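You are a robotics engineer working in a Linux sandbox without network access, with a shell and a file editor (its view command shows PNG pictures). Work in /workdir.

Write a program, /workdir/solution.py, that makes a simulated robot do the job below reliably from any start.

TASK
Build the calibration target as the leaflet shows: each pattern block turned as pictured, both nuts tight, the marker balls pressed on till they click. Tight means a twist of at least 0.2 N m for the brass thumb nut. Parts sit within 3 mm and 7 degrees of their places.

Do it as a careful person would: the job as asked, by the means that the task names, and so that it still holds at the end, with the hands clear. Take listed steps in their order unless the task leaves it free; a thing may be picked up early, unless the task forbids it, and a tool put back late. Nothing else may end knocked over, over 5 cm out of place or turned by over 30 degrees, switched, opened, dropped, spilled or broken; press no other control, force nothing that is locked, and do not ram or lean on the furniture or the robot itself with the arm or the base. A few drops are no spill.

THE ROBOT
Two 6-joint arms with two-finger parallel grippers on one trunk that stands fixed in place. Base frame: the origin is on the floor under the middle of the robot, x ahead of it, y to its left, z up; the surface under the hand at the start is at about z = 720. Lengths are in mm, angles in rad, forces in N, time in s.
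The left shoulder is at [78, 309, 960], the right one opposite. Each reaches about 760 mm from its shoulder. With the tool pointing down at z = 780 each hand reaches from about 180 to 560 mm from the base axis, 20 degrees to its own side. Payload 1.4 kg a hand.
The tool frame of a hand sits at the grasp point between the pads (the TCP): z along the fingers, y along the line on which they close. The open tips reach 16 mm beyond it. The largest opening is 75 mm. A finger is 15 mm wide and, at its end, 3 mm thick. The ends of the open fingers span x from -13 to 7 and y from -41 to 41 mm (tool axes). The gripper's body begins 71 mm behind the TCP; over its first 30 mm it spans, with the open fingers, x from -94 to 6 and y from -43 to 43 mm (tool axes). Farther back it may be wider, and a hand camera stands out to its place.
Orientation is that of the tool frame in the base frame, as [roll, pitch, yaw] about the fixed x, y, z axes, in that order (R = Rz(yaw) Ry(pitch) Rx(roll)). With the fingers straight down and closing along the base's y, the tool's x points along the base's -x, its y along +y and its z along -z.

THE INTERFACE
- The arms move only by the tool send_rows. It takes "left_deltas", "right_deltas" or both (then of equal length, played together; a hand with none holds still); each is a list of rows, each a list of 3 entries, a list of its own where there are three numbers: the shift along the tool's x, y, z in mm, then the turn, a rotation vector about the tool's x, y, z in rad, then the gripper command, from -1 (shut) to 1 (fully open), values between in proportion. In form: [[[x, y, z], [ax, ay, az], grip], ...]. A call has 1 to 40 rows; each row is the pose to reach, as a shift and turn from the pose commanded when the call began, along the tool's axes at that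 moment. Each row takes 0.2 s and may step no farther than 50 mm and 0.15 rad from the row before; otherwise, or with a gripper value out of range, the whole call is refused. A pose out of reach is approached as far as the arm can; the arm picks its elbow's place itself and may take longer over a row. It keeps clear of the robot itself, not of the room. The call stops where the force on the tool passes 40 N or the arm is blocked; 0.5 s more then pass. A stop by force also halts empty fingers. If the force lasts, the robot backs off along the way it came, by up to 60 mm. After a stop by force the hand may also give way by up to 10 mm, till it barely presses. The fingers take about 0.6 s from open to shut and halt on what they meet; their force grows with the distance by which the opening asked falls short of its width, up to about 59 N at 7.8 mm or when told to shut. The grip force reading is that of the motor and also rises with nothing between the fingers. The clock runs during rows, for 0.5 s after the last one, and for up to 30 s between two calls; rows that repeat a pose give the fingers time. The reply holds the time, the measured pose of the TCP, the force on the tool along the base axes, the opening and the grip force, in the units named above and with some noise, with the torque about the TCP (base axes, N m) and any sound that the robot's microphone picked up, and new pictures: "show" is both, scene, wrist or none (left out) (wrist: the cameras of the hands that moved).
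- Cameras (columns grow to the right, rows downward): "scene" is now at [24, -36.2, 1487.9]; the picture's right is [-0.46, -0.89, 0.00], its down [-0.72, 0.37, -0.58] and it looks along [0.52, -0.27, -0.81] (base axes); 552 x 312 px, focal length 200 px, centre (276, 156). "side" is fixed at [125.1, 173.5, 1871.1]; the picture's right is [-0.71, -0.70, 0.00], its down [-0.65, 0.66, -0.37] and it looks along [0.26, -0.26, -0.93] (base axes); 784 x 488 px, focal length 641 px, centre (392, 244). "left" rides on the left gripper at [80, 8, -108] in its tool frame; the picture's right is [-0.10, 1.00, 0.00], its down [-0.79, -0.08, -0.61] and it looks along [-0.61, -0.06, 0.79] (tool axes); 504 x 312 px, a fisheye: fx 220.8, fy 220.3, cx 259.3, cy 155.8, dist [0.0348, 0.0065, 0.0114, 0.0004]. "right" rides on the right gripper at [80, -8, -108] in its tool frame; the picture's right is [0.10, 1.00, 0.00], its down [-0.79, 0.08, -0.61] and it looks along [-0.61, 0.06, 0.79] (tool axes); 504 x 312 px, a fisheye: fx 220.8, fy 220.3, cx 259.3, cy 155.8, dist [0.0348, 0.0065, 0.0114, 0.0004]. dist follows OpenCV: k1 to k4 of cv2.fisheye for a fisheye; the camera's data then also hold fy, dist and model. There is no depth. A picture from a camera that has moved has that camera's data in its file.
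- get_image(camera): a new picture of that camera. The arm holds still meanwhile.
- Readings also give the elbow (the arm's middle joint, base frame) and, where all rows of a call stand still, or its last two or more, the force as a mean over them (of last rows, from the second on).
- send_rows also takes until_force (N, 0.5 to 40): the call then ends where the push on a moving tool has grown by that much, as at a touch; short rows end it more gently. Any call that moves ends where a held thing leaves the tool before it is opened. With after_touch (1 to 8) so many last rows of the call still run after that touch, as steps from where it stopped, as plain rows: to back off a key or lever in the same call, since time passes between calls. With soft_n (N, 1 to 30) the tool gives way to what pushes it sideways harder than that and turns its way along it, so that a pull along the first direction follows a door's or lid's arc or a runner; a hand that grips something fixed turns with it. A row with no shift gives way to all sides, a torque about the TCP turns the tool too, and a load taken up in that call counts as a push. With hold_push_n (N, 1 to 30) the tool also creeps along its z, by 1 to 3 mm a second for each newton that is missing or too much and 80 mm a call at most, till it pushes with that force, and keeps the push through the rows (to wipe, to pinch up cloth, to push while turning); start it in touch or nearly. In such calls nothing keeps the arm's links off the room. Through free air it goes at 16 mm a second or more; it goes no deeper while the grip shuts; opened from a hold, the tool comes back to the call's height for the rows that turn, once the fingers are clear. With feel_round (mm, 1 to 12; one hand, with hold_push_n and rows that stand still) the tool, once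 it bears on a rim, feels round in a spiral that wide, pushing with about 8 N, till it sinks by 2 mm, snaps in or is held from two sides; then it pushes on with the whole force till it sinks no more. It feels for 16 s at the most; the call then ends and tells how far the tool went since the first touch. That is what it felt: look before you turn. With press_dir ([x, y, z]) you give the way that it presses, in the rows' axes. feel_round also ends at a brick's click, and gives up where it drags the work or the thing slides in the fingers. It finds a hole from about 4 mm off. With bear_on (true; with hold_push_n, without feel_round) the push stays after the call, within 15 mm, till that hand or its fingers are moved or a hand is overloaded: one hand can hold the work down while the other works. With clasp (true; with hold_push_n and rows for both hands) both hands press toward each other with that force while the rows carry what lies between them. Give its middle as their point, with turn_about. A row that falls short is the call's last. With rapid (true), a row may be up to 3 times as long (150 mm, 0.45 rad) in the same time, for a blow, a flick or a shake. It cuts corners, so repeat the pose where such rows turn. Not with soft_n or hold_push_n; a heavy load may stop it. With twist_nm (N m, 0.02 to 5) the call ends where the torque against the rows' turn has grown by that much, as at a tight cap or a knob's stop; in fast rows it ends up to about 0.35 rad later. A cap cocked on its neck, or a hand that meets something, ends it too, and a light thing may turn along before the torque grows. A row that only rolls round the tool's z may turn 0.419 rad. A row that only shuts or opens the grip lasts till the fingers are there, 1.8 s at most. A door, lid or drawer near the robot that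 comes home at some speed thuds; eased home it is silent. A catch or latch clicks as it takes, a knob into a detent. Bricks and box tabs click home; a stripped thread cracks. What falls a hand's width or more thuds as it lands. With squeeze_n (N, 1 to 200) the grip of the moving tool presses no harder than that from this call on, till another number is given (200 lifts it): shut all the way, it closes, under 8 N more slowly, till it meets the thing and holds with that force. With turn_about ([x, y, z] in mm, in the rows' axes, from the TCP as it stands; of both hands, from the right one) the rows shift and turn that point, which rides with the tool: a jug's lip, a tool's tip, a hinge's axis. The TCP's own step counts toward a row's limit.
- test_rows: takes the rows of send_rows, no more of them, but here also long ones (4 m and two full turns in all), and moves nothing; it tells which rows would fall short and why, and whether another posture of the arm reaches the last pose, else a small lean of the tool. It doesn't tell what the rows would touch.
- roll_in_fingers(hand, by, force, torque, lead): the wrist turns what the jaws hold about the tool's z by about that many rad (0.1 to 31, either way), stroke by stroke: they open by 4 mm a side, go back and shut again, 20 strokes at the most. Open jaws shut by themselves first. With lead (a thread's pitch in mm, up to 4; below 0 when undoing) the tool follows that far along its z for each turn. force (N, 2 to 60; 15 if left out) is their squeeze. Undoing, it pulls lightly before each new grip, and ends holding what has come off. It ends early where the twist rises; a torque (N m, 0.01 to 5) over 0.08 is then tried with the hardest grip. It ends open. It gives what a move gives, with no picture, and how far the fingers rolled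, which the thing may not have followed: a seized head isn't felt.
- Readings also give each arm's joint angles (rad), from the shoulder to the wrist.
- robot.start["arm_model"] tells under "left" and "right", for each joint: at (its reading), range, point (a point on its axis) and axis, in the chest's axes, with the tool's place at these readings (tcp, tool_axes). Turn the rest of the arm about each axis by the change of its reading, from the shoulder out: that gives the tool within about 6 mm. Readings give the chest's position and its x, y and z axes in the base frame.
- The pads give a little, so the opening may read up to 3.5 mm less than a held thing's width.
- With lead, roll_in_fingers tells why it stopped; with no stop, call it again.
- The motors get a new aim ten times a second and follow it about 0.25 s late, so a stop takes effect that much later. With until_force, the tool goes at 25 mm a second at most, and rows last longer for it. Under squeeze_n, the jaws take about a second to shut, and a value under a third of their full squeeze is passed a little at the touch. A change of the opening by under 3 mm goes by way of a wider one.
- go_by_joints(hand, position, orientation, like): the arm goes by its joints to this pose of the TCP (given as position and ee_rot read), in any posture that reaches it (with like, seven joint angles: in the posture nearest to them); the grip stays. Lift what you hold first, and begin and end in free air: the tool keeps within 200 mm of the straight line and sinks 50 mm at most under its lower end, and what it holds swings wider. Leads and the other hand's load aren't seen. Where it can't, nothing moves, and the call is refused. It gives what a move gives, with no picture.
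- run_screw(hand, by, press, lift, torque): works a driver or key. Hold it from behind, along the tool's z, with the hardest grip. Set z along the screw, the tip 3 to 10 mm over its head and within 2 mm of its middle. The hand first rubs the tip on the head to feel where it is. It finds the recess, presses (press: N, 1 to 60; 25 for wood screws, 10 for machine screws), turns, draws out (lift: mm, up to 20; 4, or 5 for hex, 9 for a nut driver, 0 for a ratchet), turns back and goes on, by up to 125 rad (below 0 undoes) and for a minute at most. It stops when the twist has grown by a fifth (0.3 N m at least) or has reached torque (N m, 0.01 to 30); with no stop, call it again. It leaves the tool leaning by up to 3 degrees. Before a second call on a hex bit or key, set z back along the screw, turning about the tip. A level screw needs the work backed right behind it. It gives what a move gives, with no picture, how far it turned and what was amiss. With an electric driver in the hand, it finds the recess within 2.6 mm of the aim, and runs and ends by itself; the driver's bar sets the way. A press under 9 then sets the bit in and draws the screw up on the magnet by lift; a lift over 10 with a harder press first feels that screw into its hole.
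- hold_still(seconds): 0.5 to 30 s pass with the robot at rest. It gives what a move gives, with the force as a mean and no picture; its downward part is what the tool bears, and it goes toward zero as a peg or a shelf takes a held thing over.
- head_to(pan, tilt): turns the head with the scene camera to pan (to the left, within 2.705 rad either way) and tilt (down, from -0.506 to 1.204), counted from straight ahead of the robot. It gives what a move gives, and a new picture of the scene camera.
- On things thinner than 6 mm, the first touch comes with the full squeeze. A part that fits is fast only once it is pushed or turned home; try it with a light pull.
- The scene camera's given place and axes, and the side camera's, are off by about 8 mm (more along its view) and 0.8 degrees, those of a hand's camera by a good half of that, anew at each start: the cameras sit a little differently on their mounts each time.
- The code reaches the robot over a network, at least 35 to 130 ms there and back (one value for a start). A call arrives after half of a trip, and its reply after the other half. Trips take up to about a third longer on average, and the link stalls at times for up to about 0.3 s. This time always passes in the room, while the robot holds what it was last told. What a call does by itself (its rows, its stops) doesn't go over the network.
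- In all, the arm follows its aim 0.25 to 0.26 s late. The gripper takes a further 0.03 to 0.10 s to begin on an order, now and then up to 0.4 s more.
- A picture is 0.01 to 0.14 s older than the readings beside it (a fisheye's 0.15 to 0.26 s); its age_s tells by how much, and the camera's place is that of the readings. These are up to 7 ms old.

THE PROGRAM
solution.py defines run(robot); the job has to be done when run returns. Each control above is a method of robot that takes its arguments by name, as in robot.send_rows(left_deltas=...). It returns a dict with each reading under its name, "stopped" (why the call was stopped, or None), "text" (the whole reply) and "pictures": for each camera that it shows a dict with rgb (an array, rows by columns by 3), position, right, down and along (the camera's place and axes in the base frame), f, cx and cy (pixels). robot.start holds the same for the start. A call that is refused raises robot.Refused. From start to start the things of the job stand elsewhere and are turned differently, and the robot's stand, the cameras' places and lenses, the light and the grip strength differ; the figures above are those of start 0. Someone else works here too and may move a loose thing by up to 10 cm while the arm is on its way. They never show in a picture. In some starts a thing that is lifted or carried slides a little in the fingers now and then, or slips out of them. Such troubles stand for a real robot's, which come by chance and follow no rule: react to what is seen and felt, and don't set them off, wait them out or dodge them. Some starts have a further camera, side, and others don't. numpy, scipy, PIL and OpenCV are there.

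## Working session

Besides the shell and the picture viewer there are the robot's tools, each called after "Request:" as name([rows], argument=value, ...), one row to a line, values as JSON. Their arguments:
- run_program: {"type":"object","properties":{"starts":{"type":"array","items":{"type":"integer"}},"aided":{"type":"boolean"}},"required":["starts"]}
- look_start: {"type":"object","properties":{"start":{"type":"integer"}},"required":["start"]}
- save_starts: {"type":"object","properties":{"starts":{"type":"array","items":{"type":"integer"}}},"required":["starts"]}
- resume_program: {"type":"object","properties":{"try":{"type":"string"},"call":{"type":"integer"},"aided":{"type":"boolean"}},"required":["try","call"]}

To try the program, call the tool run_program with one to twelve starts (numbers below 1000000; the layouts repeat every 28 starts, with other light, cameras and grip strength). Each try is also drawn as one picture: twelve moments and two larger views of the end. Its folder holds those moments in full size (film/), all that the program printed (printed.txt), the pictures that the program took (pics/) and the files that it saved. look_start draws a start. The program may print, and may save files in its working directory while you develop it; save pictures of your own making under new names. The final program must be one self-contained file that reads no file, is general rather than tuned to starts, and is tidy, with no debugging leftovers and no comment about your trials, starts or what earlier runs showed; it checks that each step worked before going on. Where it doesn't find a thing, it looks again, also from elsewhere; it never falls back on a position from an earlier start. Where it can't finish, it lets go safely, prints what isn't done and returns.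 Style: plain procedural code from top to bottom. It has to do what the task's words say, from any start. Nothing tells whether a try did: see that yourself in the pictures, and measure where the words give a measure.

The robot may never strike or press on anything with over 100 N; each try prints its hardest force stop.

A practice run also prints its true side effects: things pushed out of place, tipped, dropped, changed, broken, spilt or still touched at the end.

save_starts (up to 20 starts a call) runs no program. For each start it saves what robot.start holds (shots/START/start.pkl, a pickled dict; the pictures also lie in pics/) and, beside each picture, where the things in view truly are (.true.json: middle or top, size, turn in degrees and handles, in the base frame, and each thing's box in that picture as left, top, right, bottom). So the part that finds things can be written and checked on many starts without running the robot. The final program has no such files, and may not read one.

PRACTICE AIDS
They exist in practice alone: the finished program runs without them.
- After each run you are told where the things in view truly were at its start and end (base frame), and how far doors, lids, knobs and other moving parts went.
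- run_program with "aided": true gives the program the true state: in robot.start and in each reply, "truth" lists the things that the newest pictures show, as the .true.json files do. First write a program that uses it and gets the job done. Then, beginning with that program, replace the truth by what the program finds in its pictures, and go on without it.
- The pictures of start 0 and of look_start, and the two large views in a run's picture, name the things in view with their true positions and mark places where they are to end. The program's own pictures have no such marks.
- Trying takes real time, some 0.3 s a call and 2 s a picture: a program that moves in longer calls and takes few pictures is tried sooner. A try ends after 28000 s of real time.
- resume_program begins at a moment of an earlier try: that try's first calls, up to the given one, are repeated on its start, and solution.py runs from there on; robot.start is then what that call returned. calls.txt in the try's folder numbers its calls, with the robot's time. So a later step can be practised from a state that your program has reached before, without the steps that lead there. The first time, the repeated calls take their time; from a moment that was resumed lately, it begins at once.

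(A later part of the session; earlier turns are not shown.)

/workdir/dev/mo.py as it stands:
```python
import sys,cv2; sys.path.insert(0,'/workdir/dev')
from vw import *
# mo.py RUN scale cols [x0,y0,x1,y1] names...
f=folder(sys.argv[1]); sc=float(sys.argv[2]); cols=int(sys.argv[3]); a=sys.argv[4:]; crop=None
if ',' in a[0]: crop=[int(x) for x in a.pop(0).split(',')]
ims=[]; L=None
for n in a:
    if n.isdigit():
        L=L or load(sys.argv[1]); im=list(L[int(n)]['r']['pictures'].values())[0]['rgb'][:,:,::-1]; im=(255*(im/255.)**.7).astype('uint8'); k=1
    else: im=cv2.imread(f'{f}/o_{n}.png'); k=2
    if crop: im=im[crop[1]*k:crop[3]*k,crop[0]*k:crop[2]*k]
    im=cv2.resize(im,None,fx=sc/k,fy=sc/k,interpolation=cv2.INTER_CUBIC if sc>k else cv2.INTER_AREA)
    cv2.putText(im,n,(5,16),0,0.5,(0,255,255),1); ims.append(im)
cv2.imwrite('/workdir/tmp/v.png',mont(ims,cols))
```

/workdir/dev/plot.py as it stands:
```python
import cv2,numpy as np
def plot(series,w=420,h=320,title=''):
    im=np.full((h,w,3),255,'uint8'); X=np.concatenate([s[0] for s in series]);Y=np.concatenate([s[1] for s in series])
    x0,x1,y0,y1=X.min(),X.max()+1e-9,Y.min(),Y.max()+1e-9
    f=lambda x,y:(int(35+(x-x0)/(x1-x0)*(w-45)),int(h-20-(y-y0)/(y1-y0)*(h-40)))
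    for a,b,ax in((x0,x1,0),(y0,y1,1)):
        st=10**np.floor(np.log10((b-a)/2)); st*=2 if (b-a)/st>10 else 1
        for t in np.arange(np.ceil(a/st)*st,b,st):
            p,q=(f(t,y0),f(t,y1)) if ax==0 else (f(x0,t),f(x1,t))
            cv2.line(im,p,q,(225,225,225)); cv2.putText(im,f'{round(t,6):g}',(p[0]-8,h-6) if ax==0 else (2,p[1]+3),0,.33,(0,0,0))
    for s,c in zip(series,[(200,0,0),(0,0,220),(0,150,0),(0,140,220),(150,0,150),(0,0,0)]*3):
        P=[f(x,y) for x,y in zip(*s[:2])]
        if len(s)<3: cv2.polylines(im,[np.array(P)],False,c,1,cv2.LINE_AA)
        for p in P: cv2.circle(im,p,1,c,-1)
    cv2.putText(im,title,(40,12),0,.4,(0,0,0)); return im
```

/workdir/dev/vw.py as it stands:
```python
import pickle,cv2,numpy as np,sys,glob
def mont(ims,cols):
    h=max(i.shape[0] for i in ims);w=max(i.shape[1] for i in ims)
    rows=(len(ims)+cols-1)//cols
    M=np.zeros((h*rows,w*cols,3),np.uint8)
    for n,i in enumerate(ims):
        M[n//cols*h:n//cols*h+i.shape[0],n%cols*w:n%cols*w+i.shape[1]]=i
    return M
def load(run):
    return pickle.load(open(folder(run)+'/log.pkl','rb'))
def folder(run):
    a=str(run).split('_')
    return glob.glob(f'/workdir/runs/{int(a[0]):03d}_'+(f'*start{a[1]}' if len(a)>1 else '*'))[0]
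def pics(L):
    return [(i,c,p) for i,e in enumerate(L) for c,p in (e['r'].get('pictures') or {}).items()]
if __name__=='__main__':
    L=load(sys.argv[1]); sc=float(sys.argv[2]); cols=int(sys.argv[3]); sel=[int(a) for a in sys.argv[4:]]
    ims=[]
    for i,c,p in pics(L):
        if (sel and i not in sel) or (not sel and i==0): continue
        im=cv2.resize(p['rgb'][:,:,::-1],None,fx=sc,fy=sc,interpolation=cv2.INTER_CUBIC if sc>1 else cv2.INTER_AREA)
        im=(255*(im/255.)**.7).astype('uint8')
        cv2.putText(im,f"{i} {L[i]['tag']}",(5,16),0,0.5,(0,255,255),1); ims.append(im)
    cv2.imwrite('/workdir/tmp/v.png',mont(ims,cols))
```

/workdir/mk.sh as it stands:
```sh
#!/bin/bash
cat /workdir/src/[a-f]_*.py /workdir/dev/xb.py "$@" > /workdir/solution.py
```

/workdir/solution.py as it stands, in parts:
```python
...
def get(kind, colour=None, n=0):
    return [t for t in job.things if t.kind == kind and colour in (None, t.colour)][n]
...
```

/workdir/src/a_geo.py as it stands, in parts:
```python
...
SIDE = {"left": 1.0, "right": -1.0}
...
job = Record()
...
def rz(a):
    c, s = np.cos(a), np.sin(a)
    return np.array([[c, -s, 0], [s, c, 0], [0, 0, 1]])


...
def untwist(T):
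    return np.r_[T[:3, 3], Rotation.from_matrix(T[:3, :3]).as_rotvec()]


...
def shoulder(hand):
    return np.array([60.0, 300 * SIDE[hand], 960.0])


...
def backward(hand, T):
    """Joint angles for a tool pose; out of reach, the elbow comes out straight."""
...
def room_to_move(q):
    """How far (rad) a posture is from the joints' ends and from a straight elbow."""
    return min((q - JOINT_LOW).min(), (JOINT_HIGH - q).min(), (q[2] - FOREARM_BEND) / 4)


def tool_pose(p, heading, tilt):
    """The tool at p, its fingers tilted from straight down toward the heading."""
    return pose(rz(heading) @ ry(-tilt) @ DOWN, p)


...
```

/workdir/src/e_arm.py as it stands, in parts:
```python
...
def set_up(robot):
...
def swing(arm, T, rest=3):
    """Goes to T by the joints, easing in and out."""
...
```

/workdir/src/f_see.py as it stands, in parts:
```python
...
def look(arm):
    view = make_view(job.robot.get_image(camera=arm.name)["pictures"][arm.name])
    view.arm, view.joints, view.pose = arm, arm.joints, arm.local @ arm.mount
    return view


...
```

View /workdir/tmp/v.png

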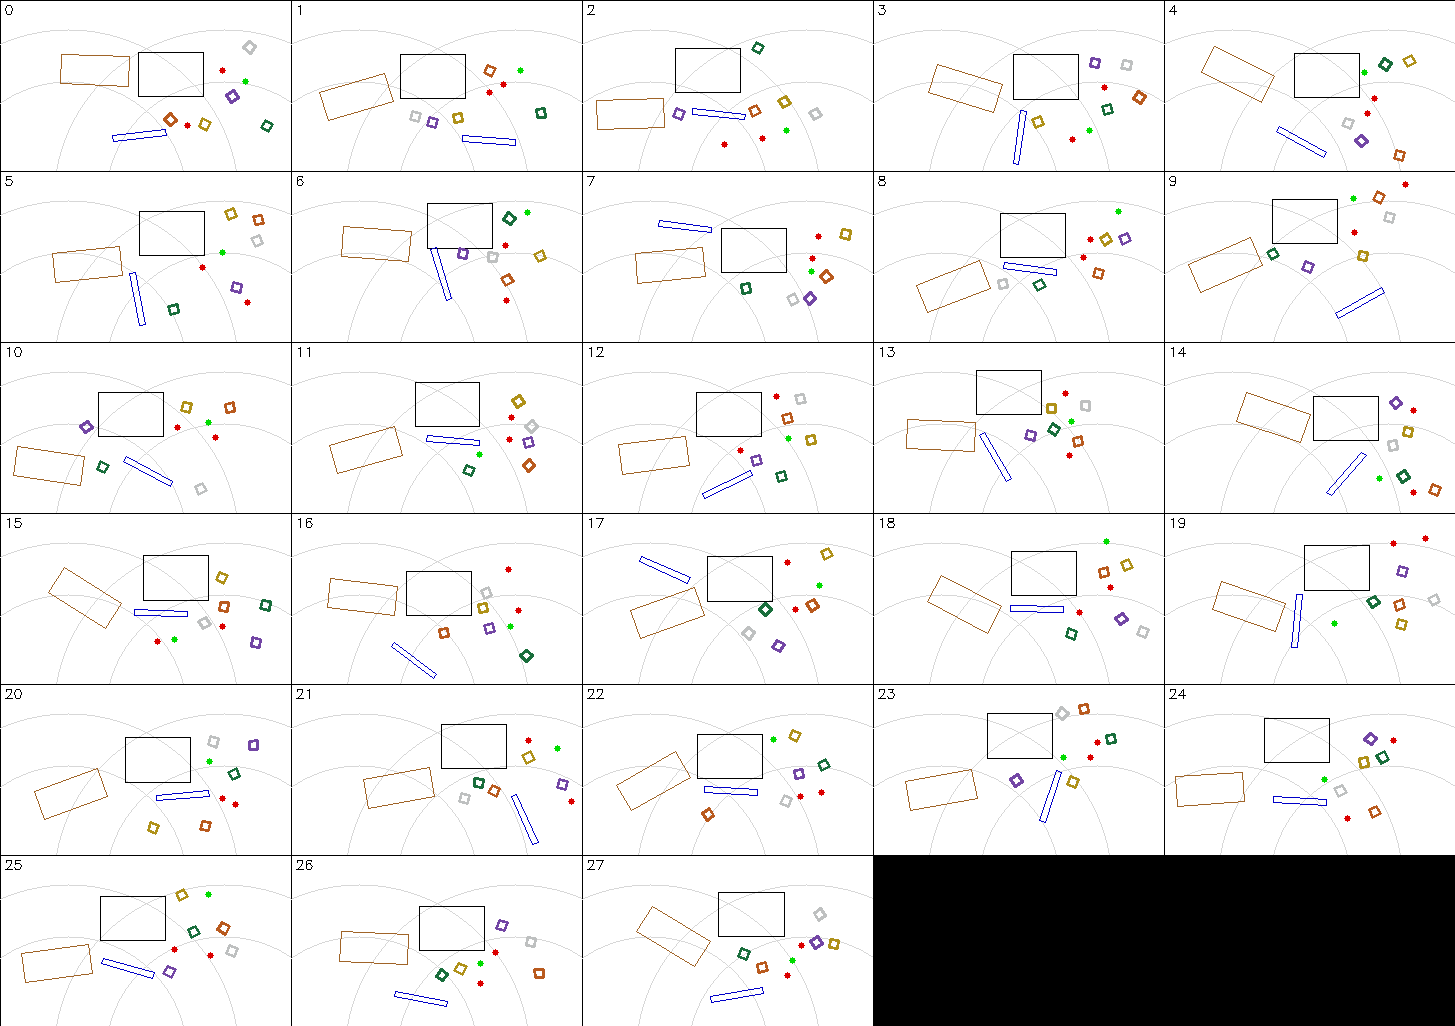

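View /workdir/tmp/leaf.png

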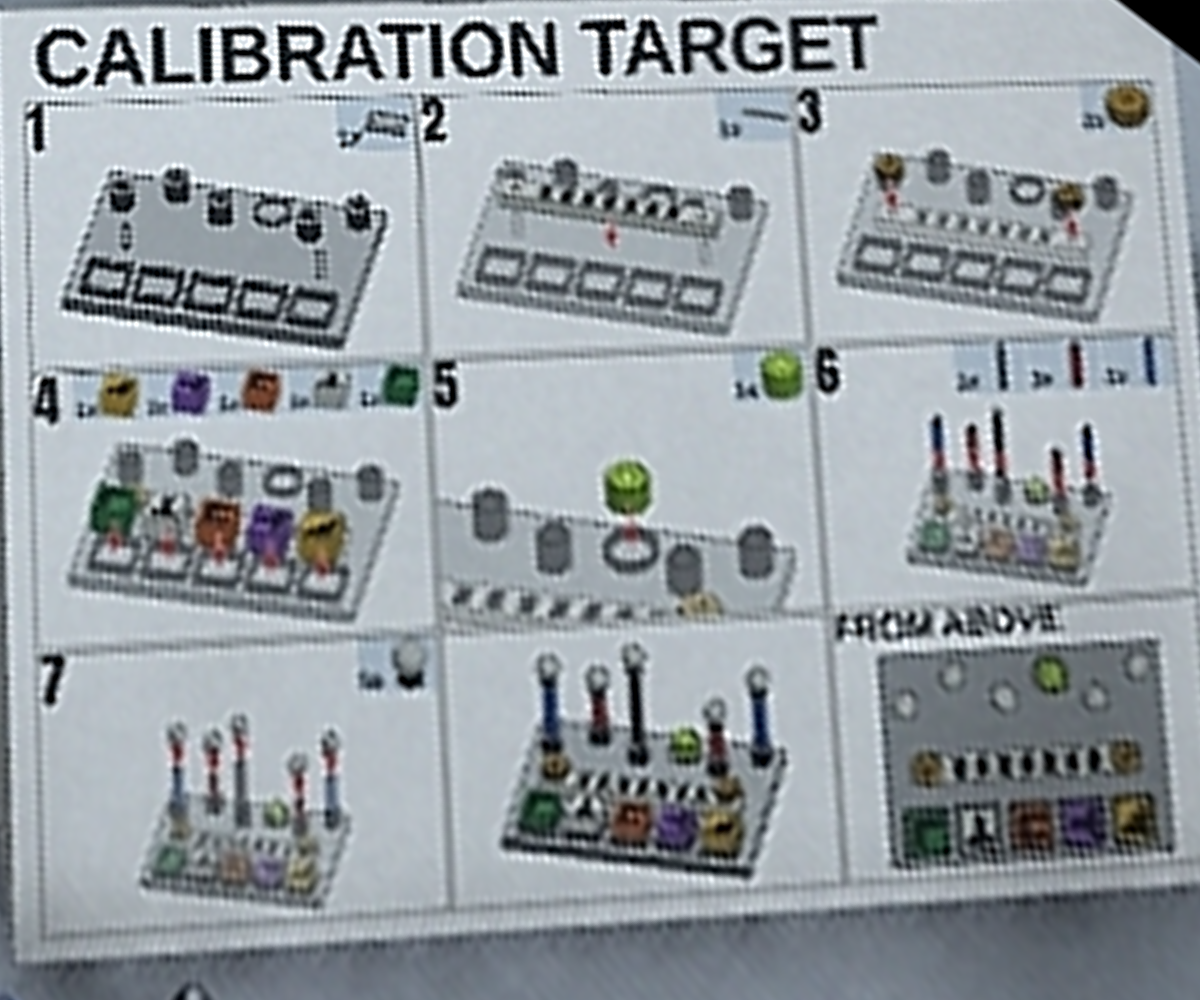

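View /workdir/tmp/sides0.png

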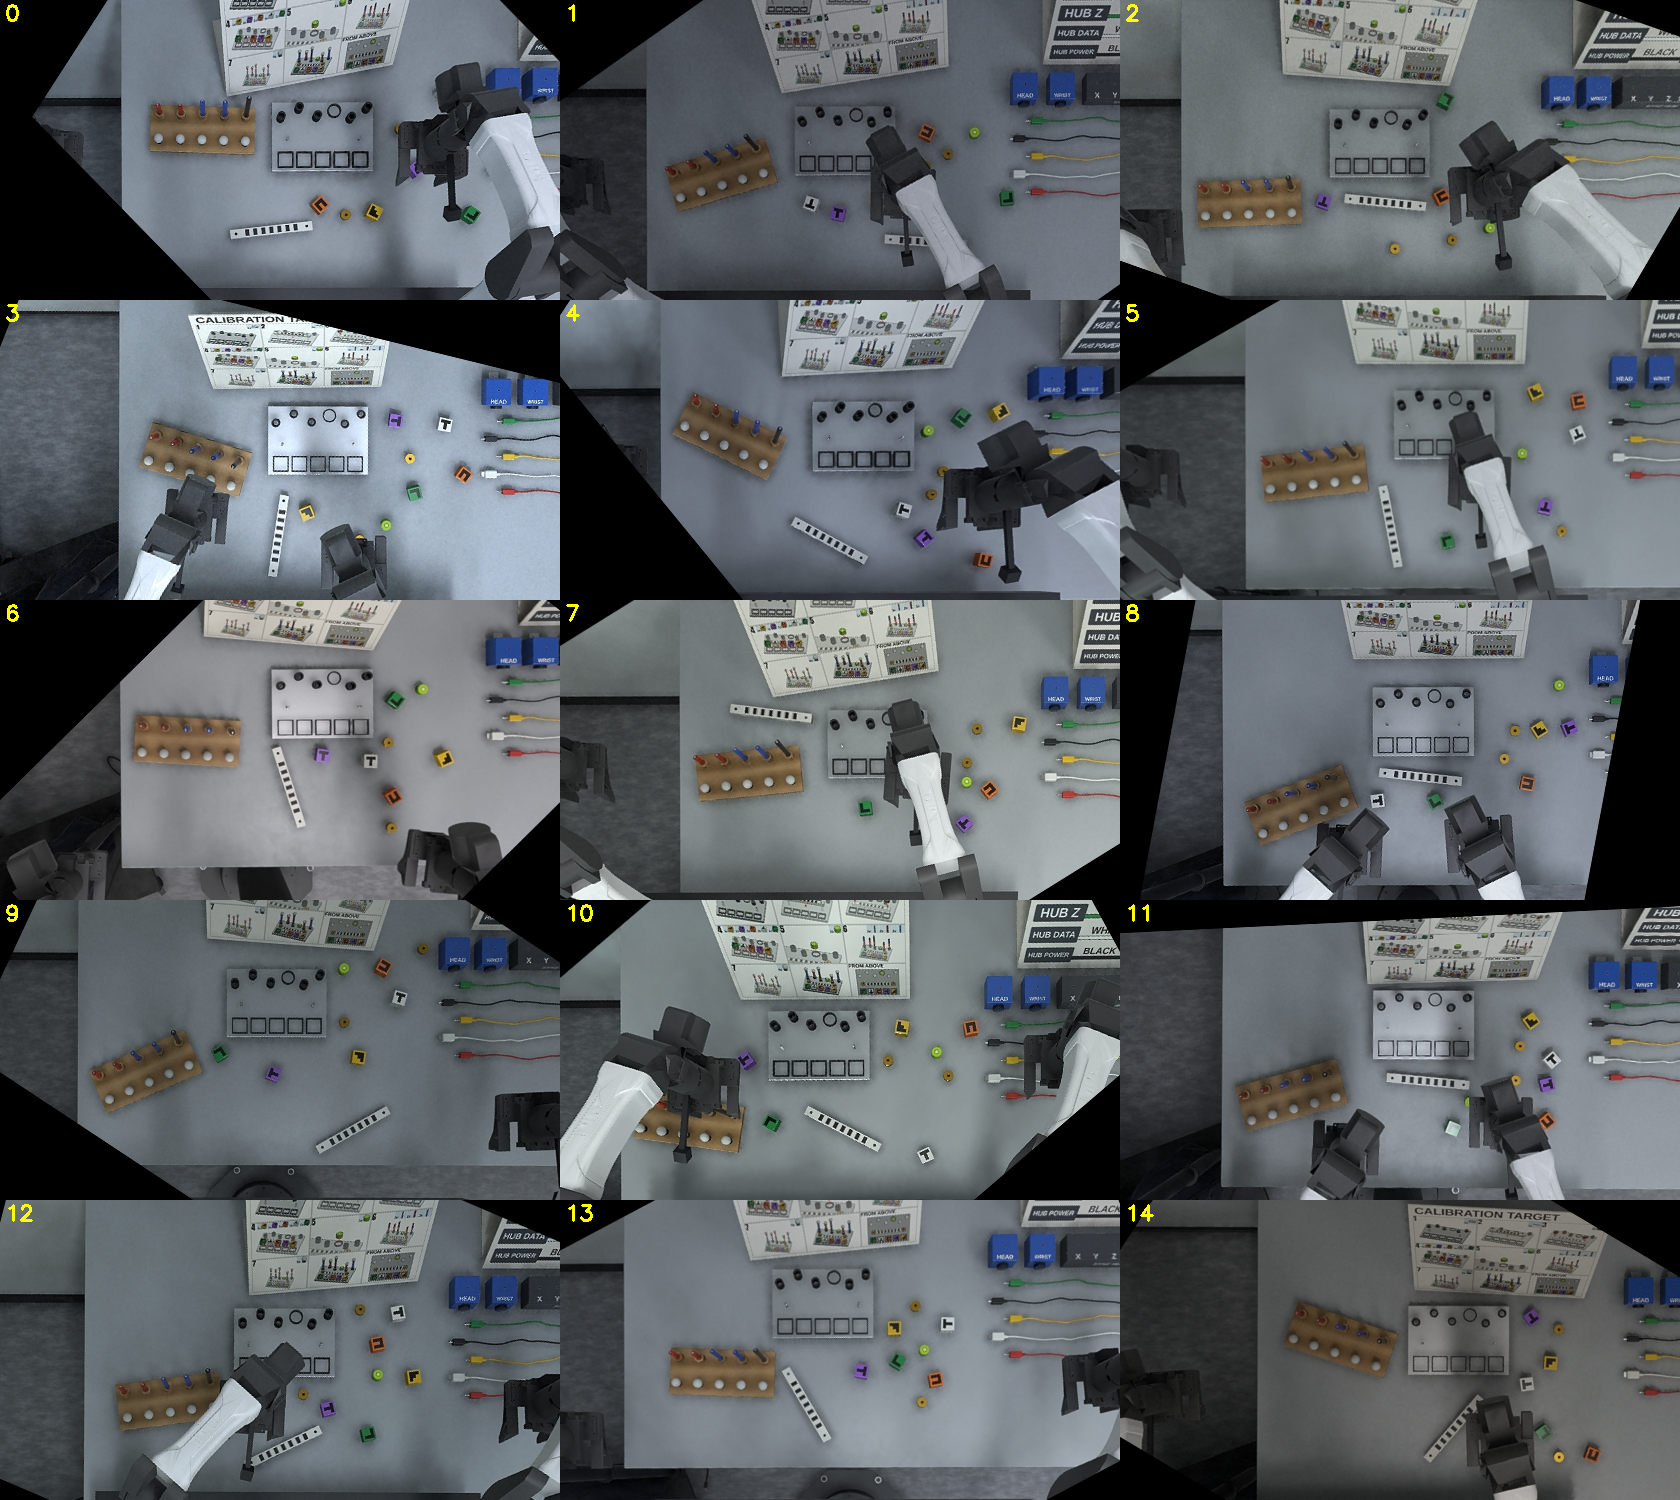

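```bash
cd /workdir
cat > tmp/a.py <<'E'
exec(open('dev/lib.py').read())
for s in range(28):
    r=pickle.load(open(f'shots/{s}/start.pkl','rb'))
    print(s,[(np.array(r[h+'_position']).round(),np.array(r[h+'_ee_rot']).round(1), r[h+'_finger_gap']) for h in SIDE],'side' in r['pictures'])
print(r.keys())
for z in (860,900,940,980):
  for r_ in (160,200,260,320,380,440,500):
    print(z,r_,[t for t in np.arange(-.8,1.01,.1).round(1).tolist() if room_to_move(backward('right',tool_pose([60+r_,-300,z],0,t)))>.06][::1][:1], end=' | ')
  print()
E
python3 tmp/a.py | sed 's/array//g; s/  */ /g'; ls runs/022*/ runs/022*/pics | head -30; cat runs/022*/calls.txt | tail -5
```

```text
0 [(([360., 478., 942.]), ([ 3.1, 0. , -3.1]), 74.9), (([ 373., -244., 940.]), ([3.1, 0. , 3.1]), 74.9)] True
1 [(([327., 521., 941.]), ([ 3.1, 0. , -3.1]), 74.9), (([ 297., -151., 985.]), ([ 3.1, -0. , -3.1]), 74.9)] True
2 [(([234., 498., 968.]), ([ 3.1, -0. , -3.1]), 74.9), (([ 315., -110., 940.]), ([ 3.1, 0. , -3.1]), 74.9)] True
3 [(([368., 140., 940.]), ([-3.1, 0. , 3.1]), 75.1), (([ 290., -167., 982.]), ([3.1, 0. , 3.1]), 75.1)] True
4 [(([345., 498., 939.]), ([ 3.1, -0. , -3.1]), 75.0), (([ 295., -155., 974.]), ([3.1, 0. , 3.1]), 75.0)] True
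5 [(([357., 488., 937.]), ([ 3.1, 0. , -3.1]), 75.0), (([ 346., -189., 940.]), ([ 3.1, 0. , -3.1]), 75.0)] True
6 [(([282., 433., 960.]), ([ 3.1, -0. , -3.1]), 75.0), (([ 318., -230., 978.]), ([ 3.1, -0. , -3.1]), 75.0)] True
7 [(([356., 487., 939.]), ([ 3.1, 0. , -3.1]), 74.9), (([ 332., -212., 983.]), ([ 3.1, 0. , -3.1]), 74.9)] True
8 [(([264., 78., 990.]), ([3.1, 0. , 3.1]), 74.9), (([ 284., -174., 1022.]), ([ 3.1, 0. , -3.1]), 74.9)] True
9 [(([287., 565., 940.]), ([ 3.1, 0. , -3.1]), 75.0), (([ 287., -428., 1011.]), ([-3.1, 0. , 3.1]), 75.0)] True
10 [(([338., 207., 939.]), ([3.1, 0. , 3.1]), 75.0), (([ 372., -454., 940.]), ([-3.1, 0. , 3.1]), 75.0)] True
11 [(([312., 123., 990.]), ([3.1, 0. , 3.1]), 75.0), (([ 348., -185., 940.]), ([ 3.1, 0. , -3.1]), 75.0)] True
12 [(([262., 82., 990.]), ([-3.1, 0. , 3.1]), 75.0), (([ 259., -464., 1007.]), ([-3.1, 0. , -3.1]), 75.0)] True
13 [(([246., 482., 980.]), ([ 3.1, -0. , -3.1]), 75.0), (([ 349., -497., 941.]), ([-3.1, 0. , 3.1]), 75.0)] True
14 [(([382., 428., 939.]), ([ 3.1, 0. , -3.1]), 75.1), (([ 317., -233., 1010.]), ([ 3.1, -0. , 3.1]), 75.1)] True
15 [(([279., 439., 987.]), ([ 3.1, 0. , -3.1]), 75.1), (([ 328., -218., 1005.]), ([ 3.1, 0. , -3.1]), 75.1)] True
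16 [(([ 267., 453., 1002.]), ([ 3.1, -0. , -3.1]), 75.0), (([ 351., -179., 940.]), ([ 3.1, 0. , -3.1]), 75.0)] True
17 [(([345., 500., 939.]), ([ 3.1, 0. , -3.1]), 74.9), (([ 341., -200., 981.]), ([-3.1, 0. , -3.1]), 74.9)] True
18 [(([356., 485., 941.]), ([ 3.1, 0. , -3.1]), 75.0), (([ 392., -198., 939.]), ([ 3.1, -0. , -3.1]), 75.0)] True
19 [(([362., 476., 941.]), ([ 3.1, 0. , -3.1]), 74.9), (([ 232., -495., 1008.]), ([-3.1, 0. , -3.1]), 74.9)] True
20 [(([ 303., 144., 1009.]), ([3.1, 0. , 3.1]), 74.9), (([ 347., -186., 940.]), ([ 3.1, -0. , 3.1]), 74.9)] True
21 [(([292., 420., 960.]), ([ 3.1, 0. , -3.1]), 74.9), (([ 335., -208., 940.]), ([ 3.1, 0. , -3.1]), 74.9)] True
22 [(([364., 153., 940.]), ([3.1, 0. , 3.1]), 74.9), (([ 336., -205., 939.]), ([3.1, 0. , 3.1]), 74.9)] True
23 [(([314., 110., 940.]), ([-3.1, 0. , 3.1]), 75.0), (([ 286., -173., 997.]), ([3.1, 0. , 3.1]), 75.0)] True
24 [(([299., 148., 989.]), ([-3.1, -0. , -3.1]), 75.0), (([ 317., -102., 940.]), ([ 3.1, 0. , -3.1]), 75.0)] True
25 [(([ 326., 220., 1005.]), ([-3.1, -0. , -3.1]), 75.0), (([ 313., -114., 972.]), ([ 3.1, 0. , -3.1]), 75.0)] True
26 [(([303., 552., 940.]), ([ 3.1, 0. , -3.1]), 75.0), (([ 315., -106., 940.]), ([ 3.1, -0. , -3.1]), 75.0)] True
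27 [(([350., 495., 940.]), ([ 3.1, 0. , -3.1]), 75.0), (([ 339., -202., 975.]), ([ 3.1, 0. , -3.1]), 75.0)] True
dict_keys(['stopped', 'text', 'clock', 'left_position', 'left_ee_rot', 'left_wrist_force', 'left_torque', 'left_finger_gap', 'left_grasp_force', 'left_joint angles', 'left_elbow', 'right_position', 'right_ee_rot', 'right_wrist_force', 'right_torque', 'right_finger_gap', 'right_grasp_force', 'right_joint angles', 'right_elbow', 'chest position', 'chest axes', 'head pan, tilt', 'pictures', 'arm_model'])
860 160 [-0.8] | 860 200 [-0.8] | 860 260 [-0.6] | 860 320 [-0.4] | 860 380 [-0.2] | 860 440 [-0.0] | 860 500 [0.2] | 
900 160 [-0.7] | 900 200 [-0.6] | 900 260 [-0.4] | 900 320 [-0.3] | 900 380 [-0.1] | 900 440 [-0.0] | 900 500 [0.2] | 
940 160 [-0.5] | 940 200 [-0.4] | 940 260 [-0.3] | 940 320 [-0.2] | 940 380 [-0.0] | 940 440 [0.1] | 940 500 [0.3] | 
980 160 [-0.2] | 980 200 [-0.2] | 980 260 [-0.1] | 980 320 [-0.0] | 980 380 [0.1] | 980 440 [0.2] | 980 500 [0.4] | 
runs/022_start0/:
calls.txt
film
film.png
log.pkl
pics
printed.txt
solution.py

runs/022_start0/pics:
238_right.json
238_right.png
249_right.json
249_right.png
260_right.json
260_right.png
270_right.json
270_right.png
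281_right.json
281_right.png
292_right.json
292_right.png
239 567.8 s send_rows
240 570.0 s send_rows
241 571.5 s hold_still
242 572.5 s send_rows
243 572.6 s get_image
```

```bash
cd /workdir; python3 dev/mo.py 10 1 3 right2 right3 right4 right5 right6 right7 left2 left4 left7
```

```text
(no output)
```

View /workdir/tmp/v.png

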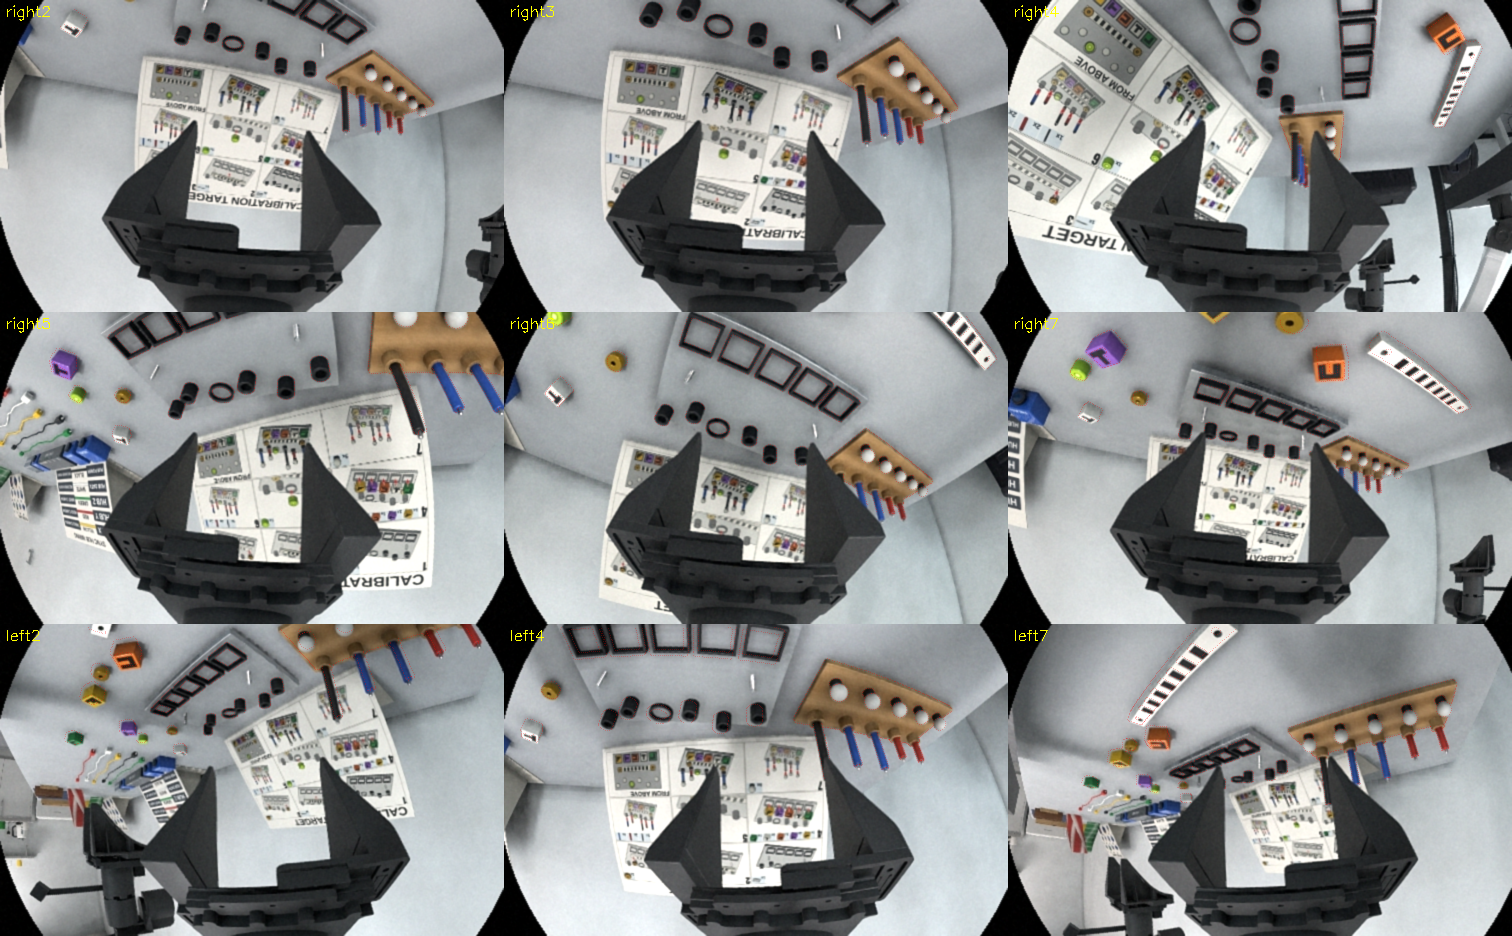

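```bash
cd /workdir; df -h . | tail -1; ls runs/010*/pics | head -40 | tr '\n' ' '; cp -r src tmp/src_v1; cp dev/xb.py dev/xb_old.py
cat > dev/xb.py <<'E'
# ---- experiment harness (not part of the final program)
import pickle, time, os, sys
np.set_printoptions(precision=1, suppress=True, linewidth=200)
cv2.setNumThreads(1)
class Logged:
    def __init__(s, robot):
        s.robot = robot; s.start = robot.start; s.Refused = robot.Refused; s.file = open('log.pkl', 'wb'); s.n = -1
        s.keep('start', {}, robot.start)
    def keep(s, name, kw, r):
        s.n += 1
        lean = {**r, 'pictures': {c: {k: v for k, v in p.items() if k != 'rgb'} for c, p in (r.get('pictures') or {}).items()}}
        pickle.dump(dict(name=name, tag='', kw=kw, r=lean), s.file); s.file.flush()
    def __getattr__(s, name):
        def f(**kw):
            r = getattr(s.robot, name)(**kw)
            s.keep(name, kw, r)
            if r.get('truth'): job.truth = r['truth']
            extra = [l for l in r['text'].split('\n') if l and not l.startswith(('clock', 'left_', 'right_', 'chest', 'head pan', 'right joints allow', 'left joints allow', 'stops so far'))]
            if extra and name == 'send_rows': dbg('!!', ' | '.join(extra)[:300])
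            return r
        return f
def dbg(*a):
    with open('dbg.txt', 'a') as f: print('#%d' % (job.robot.n + getattr(job, 'ncalls', 0)), *a, file=f)
def show(T):
    v = untwist(T); return np.r_[v[:3], np.degrees(v[3:])].round(1)
E
cat > dev/x13.py <<'E'
PARKED = (230, 950, -0.6, 0.9, 0.1)
TOUR = [(220, 940, -0.1, 0, 0), (420, 910, -0.1, 0, 0.15), (430, 900, 0.2, 0.9, 0.15), (540, 900, 0.4, 0.8, 0.5),
        (520, 900, 0.5, 0, 0.5), (510, 900, 0.6, -0.9, 0.4), (400, 900, 0.5, 0, 0.1), (280, 910, 0.7, 0, 0)]
def lookout(arm, reach, height, inward, turn, tilt):
    s = -SIDE[arm.name]
    return tool_pose(shoulder(arm.name) + rz(s * inward) @ [reach, 0, height - 960], s * (inward + turn), tilt)
def run(robot):
    set_up(Logged(robot))
    for arm in job.arms.values(): swing(arm, lookout(arm, *PARKED))
    job.robot.head_to(pan=0.0, tilt=1.05)
    for arm in job.arms.values():
        for p in TOUR + [PARKED]:
            swing(arm, lookout(arm, *p), rest=4); look(arm)
E
python3 - <<'E'
exec(open('dev/lib.py').read()); exec(open('dev/x13.py').read())
for p in TOUR+[PARKED]: T=lookout(Record(name='right'),*p); print(p, round(room_to_move(backward('right',T)),2), T[:3,3])
E
./mk.sh dev/x13.py
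```

```text
/dev/vda        252G  2.3G   79G   3% /
000_left.json 000_left.png 000_right.json 000_right.png 000_scene.json 000_scene.png 000_side.json 000_side.png 001_left.json 001_left.png 003_left.json 003_left.png 006_left.json 006_left.png 008_left.json 008_left.png 011_left.json 011_left.png 013_left.json 013_left.png 016_left.json 016_left.png 018_right.json 018_right.png 021_right.json 021_right.png 023_right.json 023_right.png 026_right.json 026_right.png 029_right.json 029_right.png 031_right.json 031_right.png 034_right.json 034_right.png (220, 940, -0.1, 0, 0) 0.38 [ 278.9  -321.96  940.  ]
(420, 910, -0.1, 0, 0.15) 0.25 [ 477.9  -341.93  910.  ]
(430, 900, 0.2, 0.9, 0.15) 0.25 [ 481.43 -214.57  900.  ]
(540, 900, 0.4, 0.8, 0.5) 0.13 [557.37 -89.71 900.  ]
(520, 900, 0.5, 0, 0.5) 0.24 [516.34 -50.7  900.  ]
(510, 900, 0.6, -0.9, 0.4) 0.15 [480.92 -12.03 900.  ]
(400, 900, 0.5, 0, 0.1) 0.28 [ 411.03 -108.23  900.  ]
(280, 910, 0.7, 0, 0) 0.4 [ 274.16 -119.62  910.  ]
(230, 950, -0.6, 0.9, 0.1) 0.39 [ 249.83 -429.87  950.  ]
```

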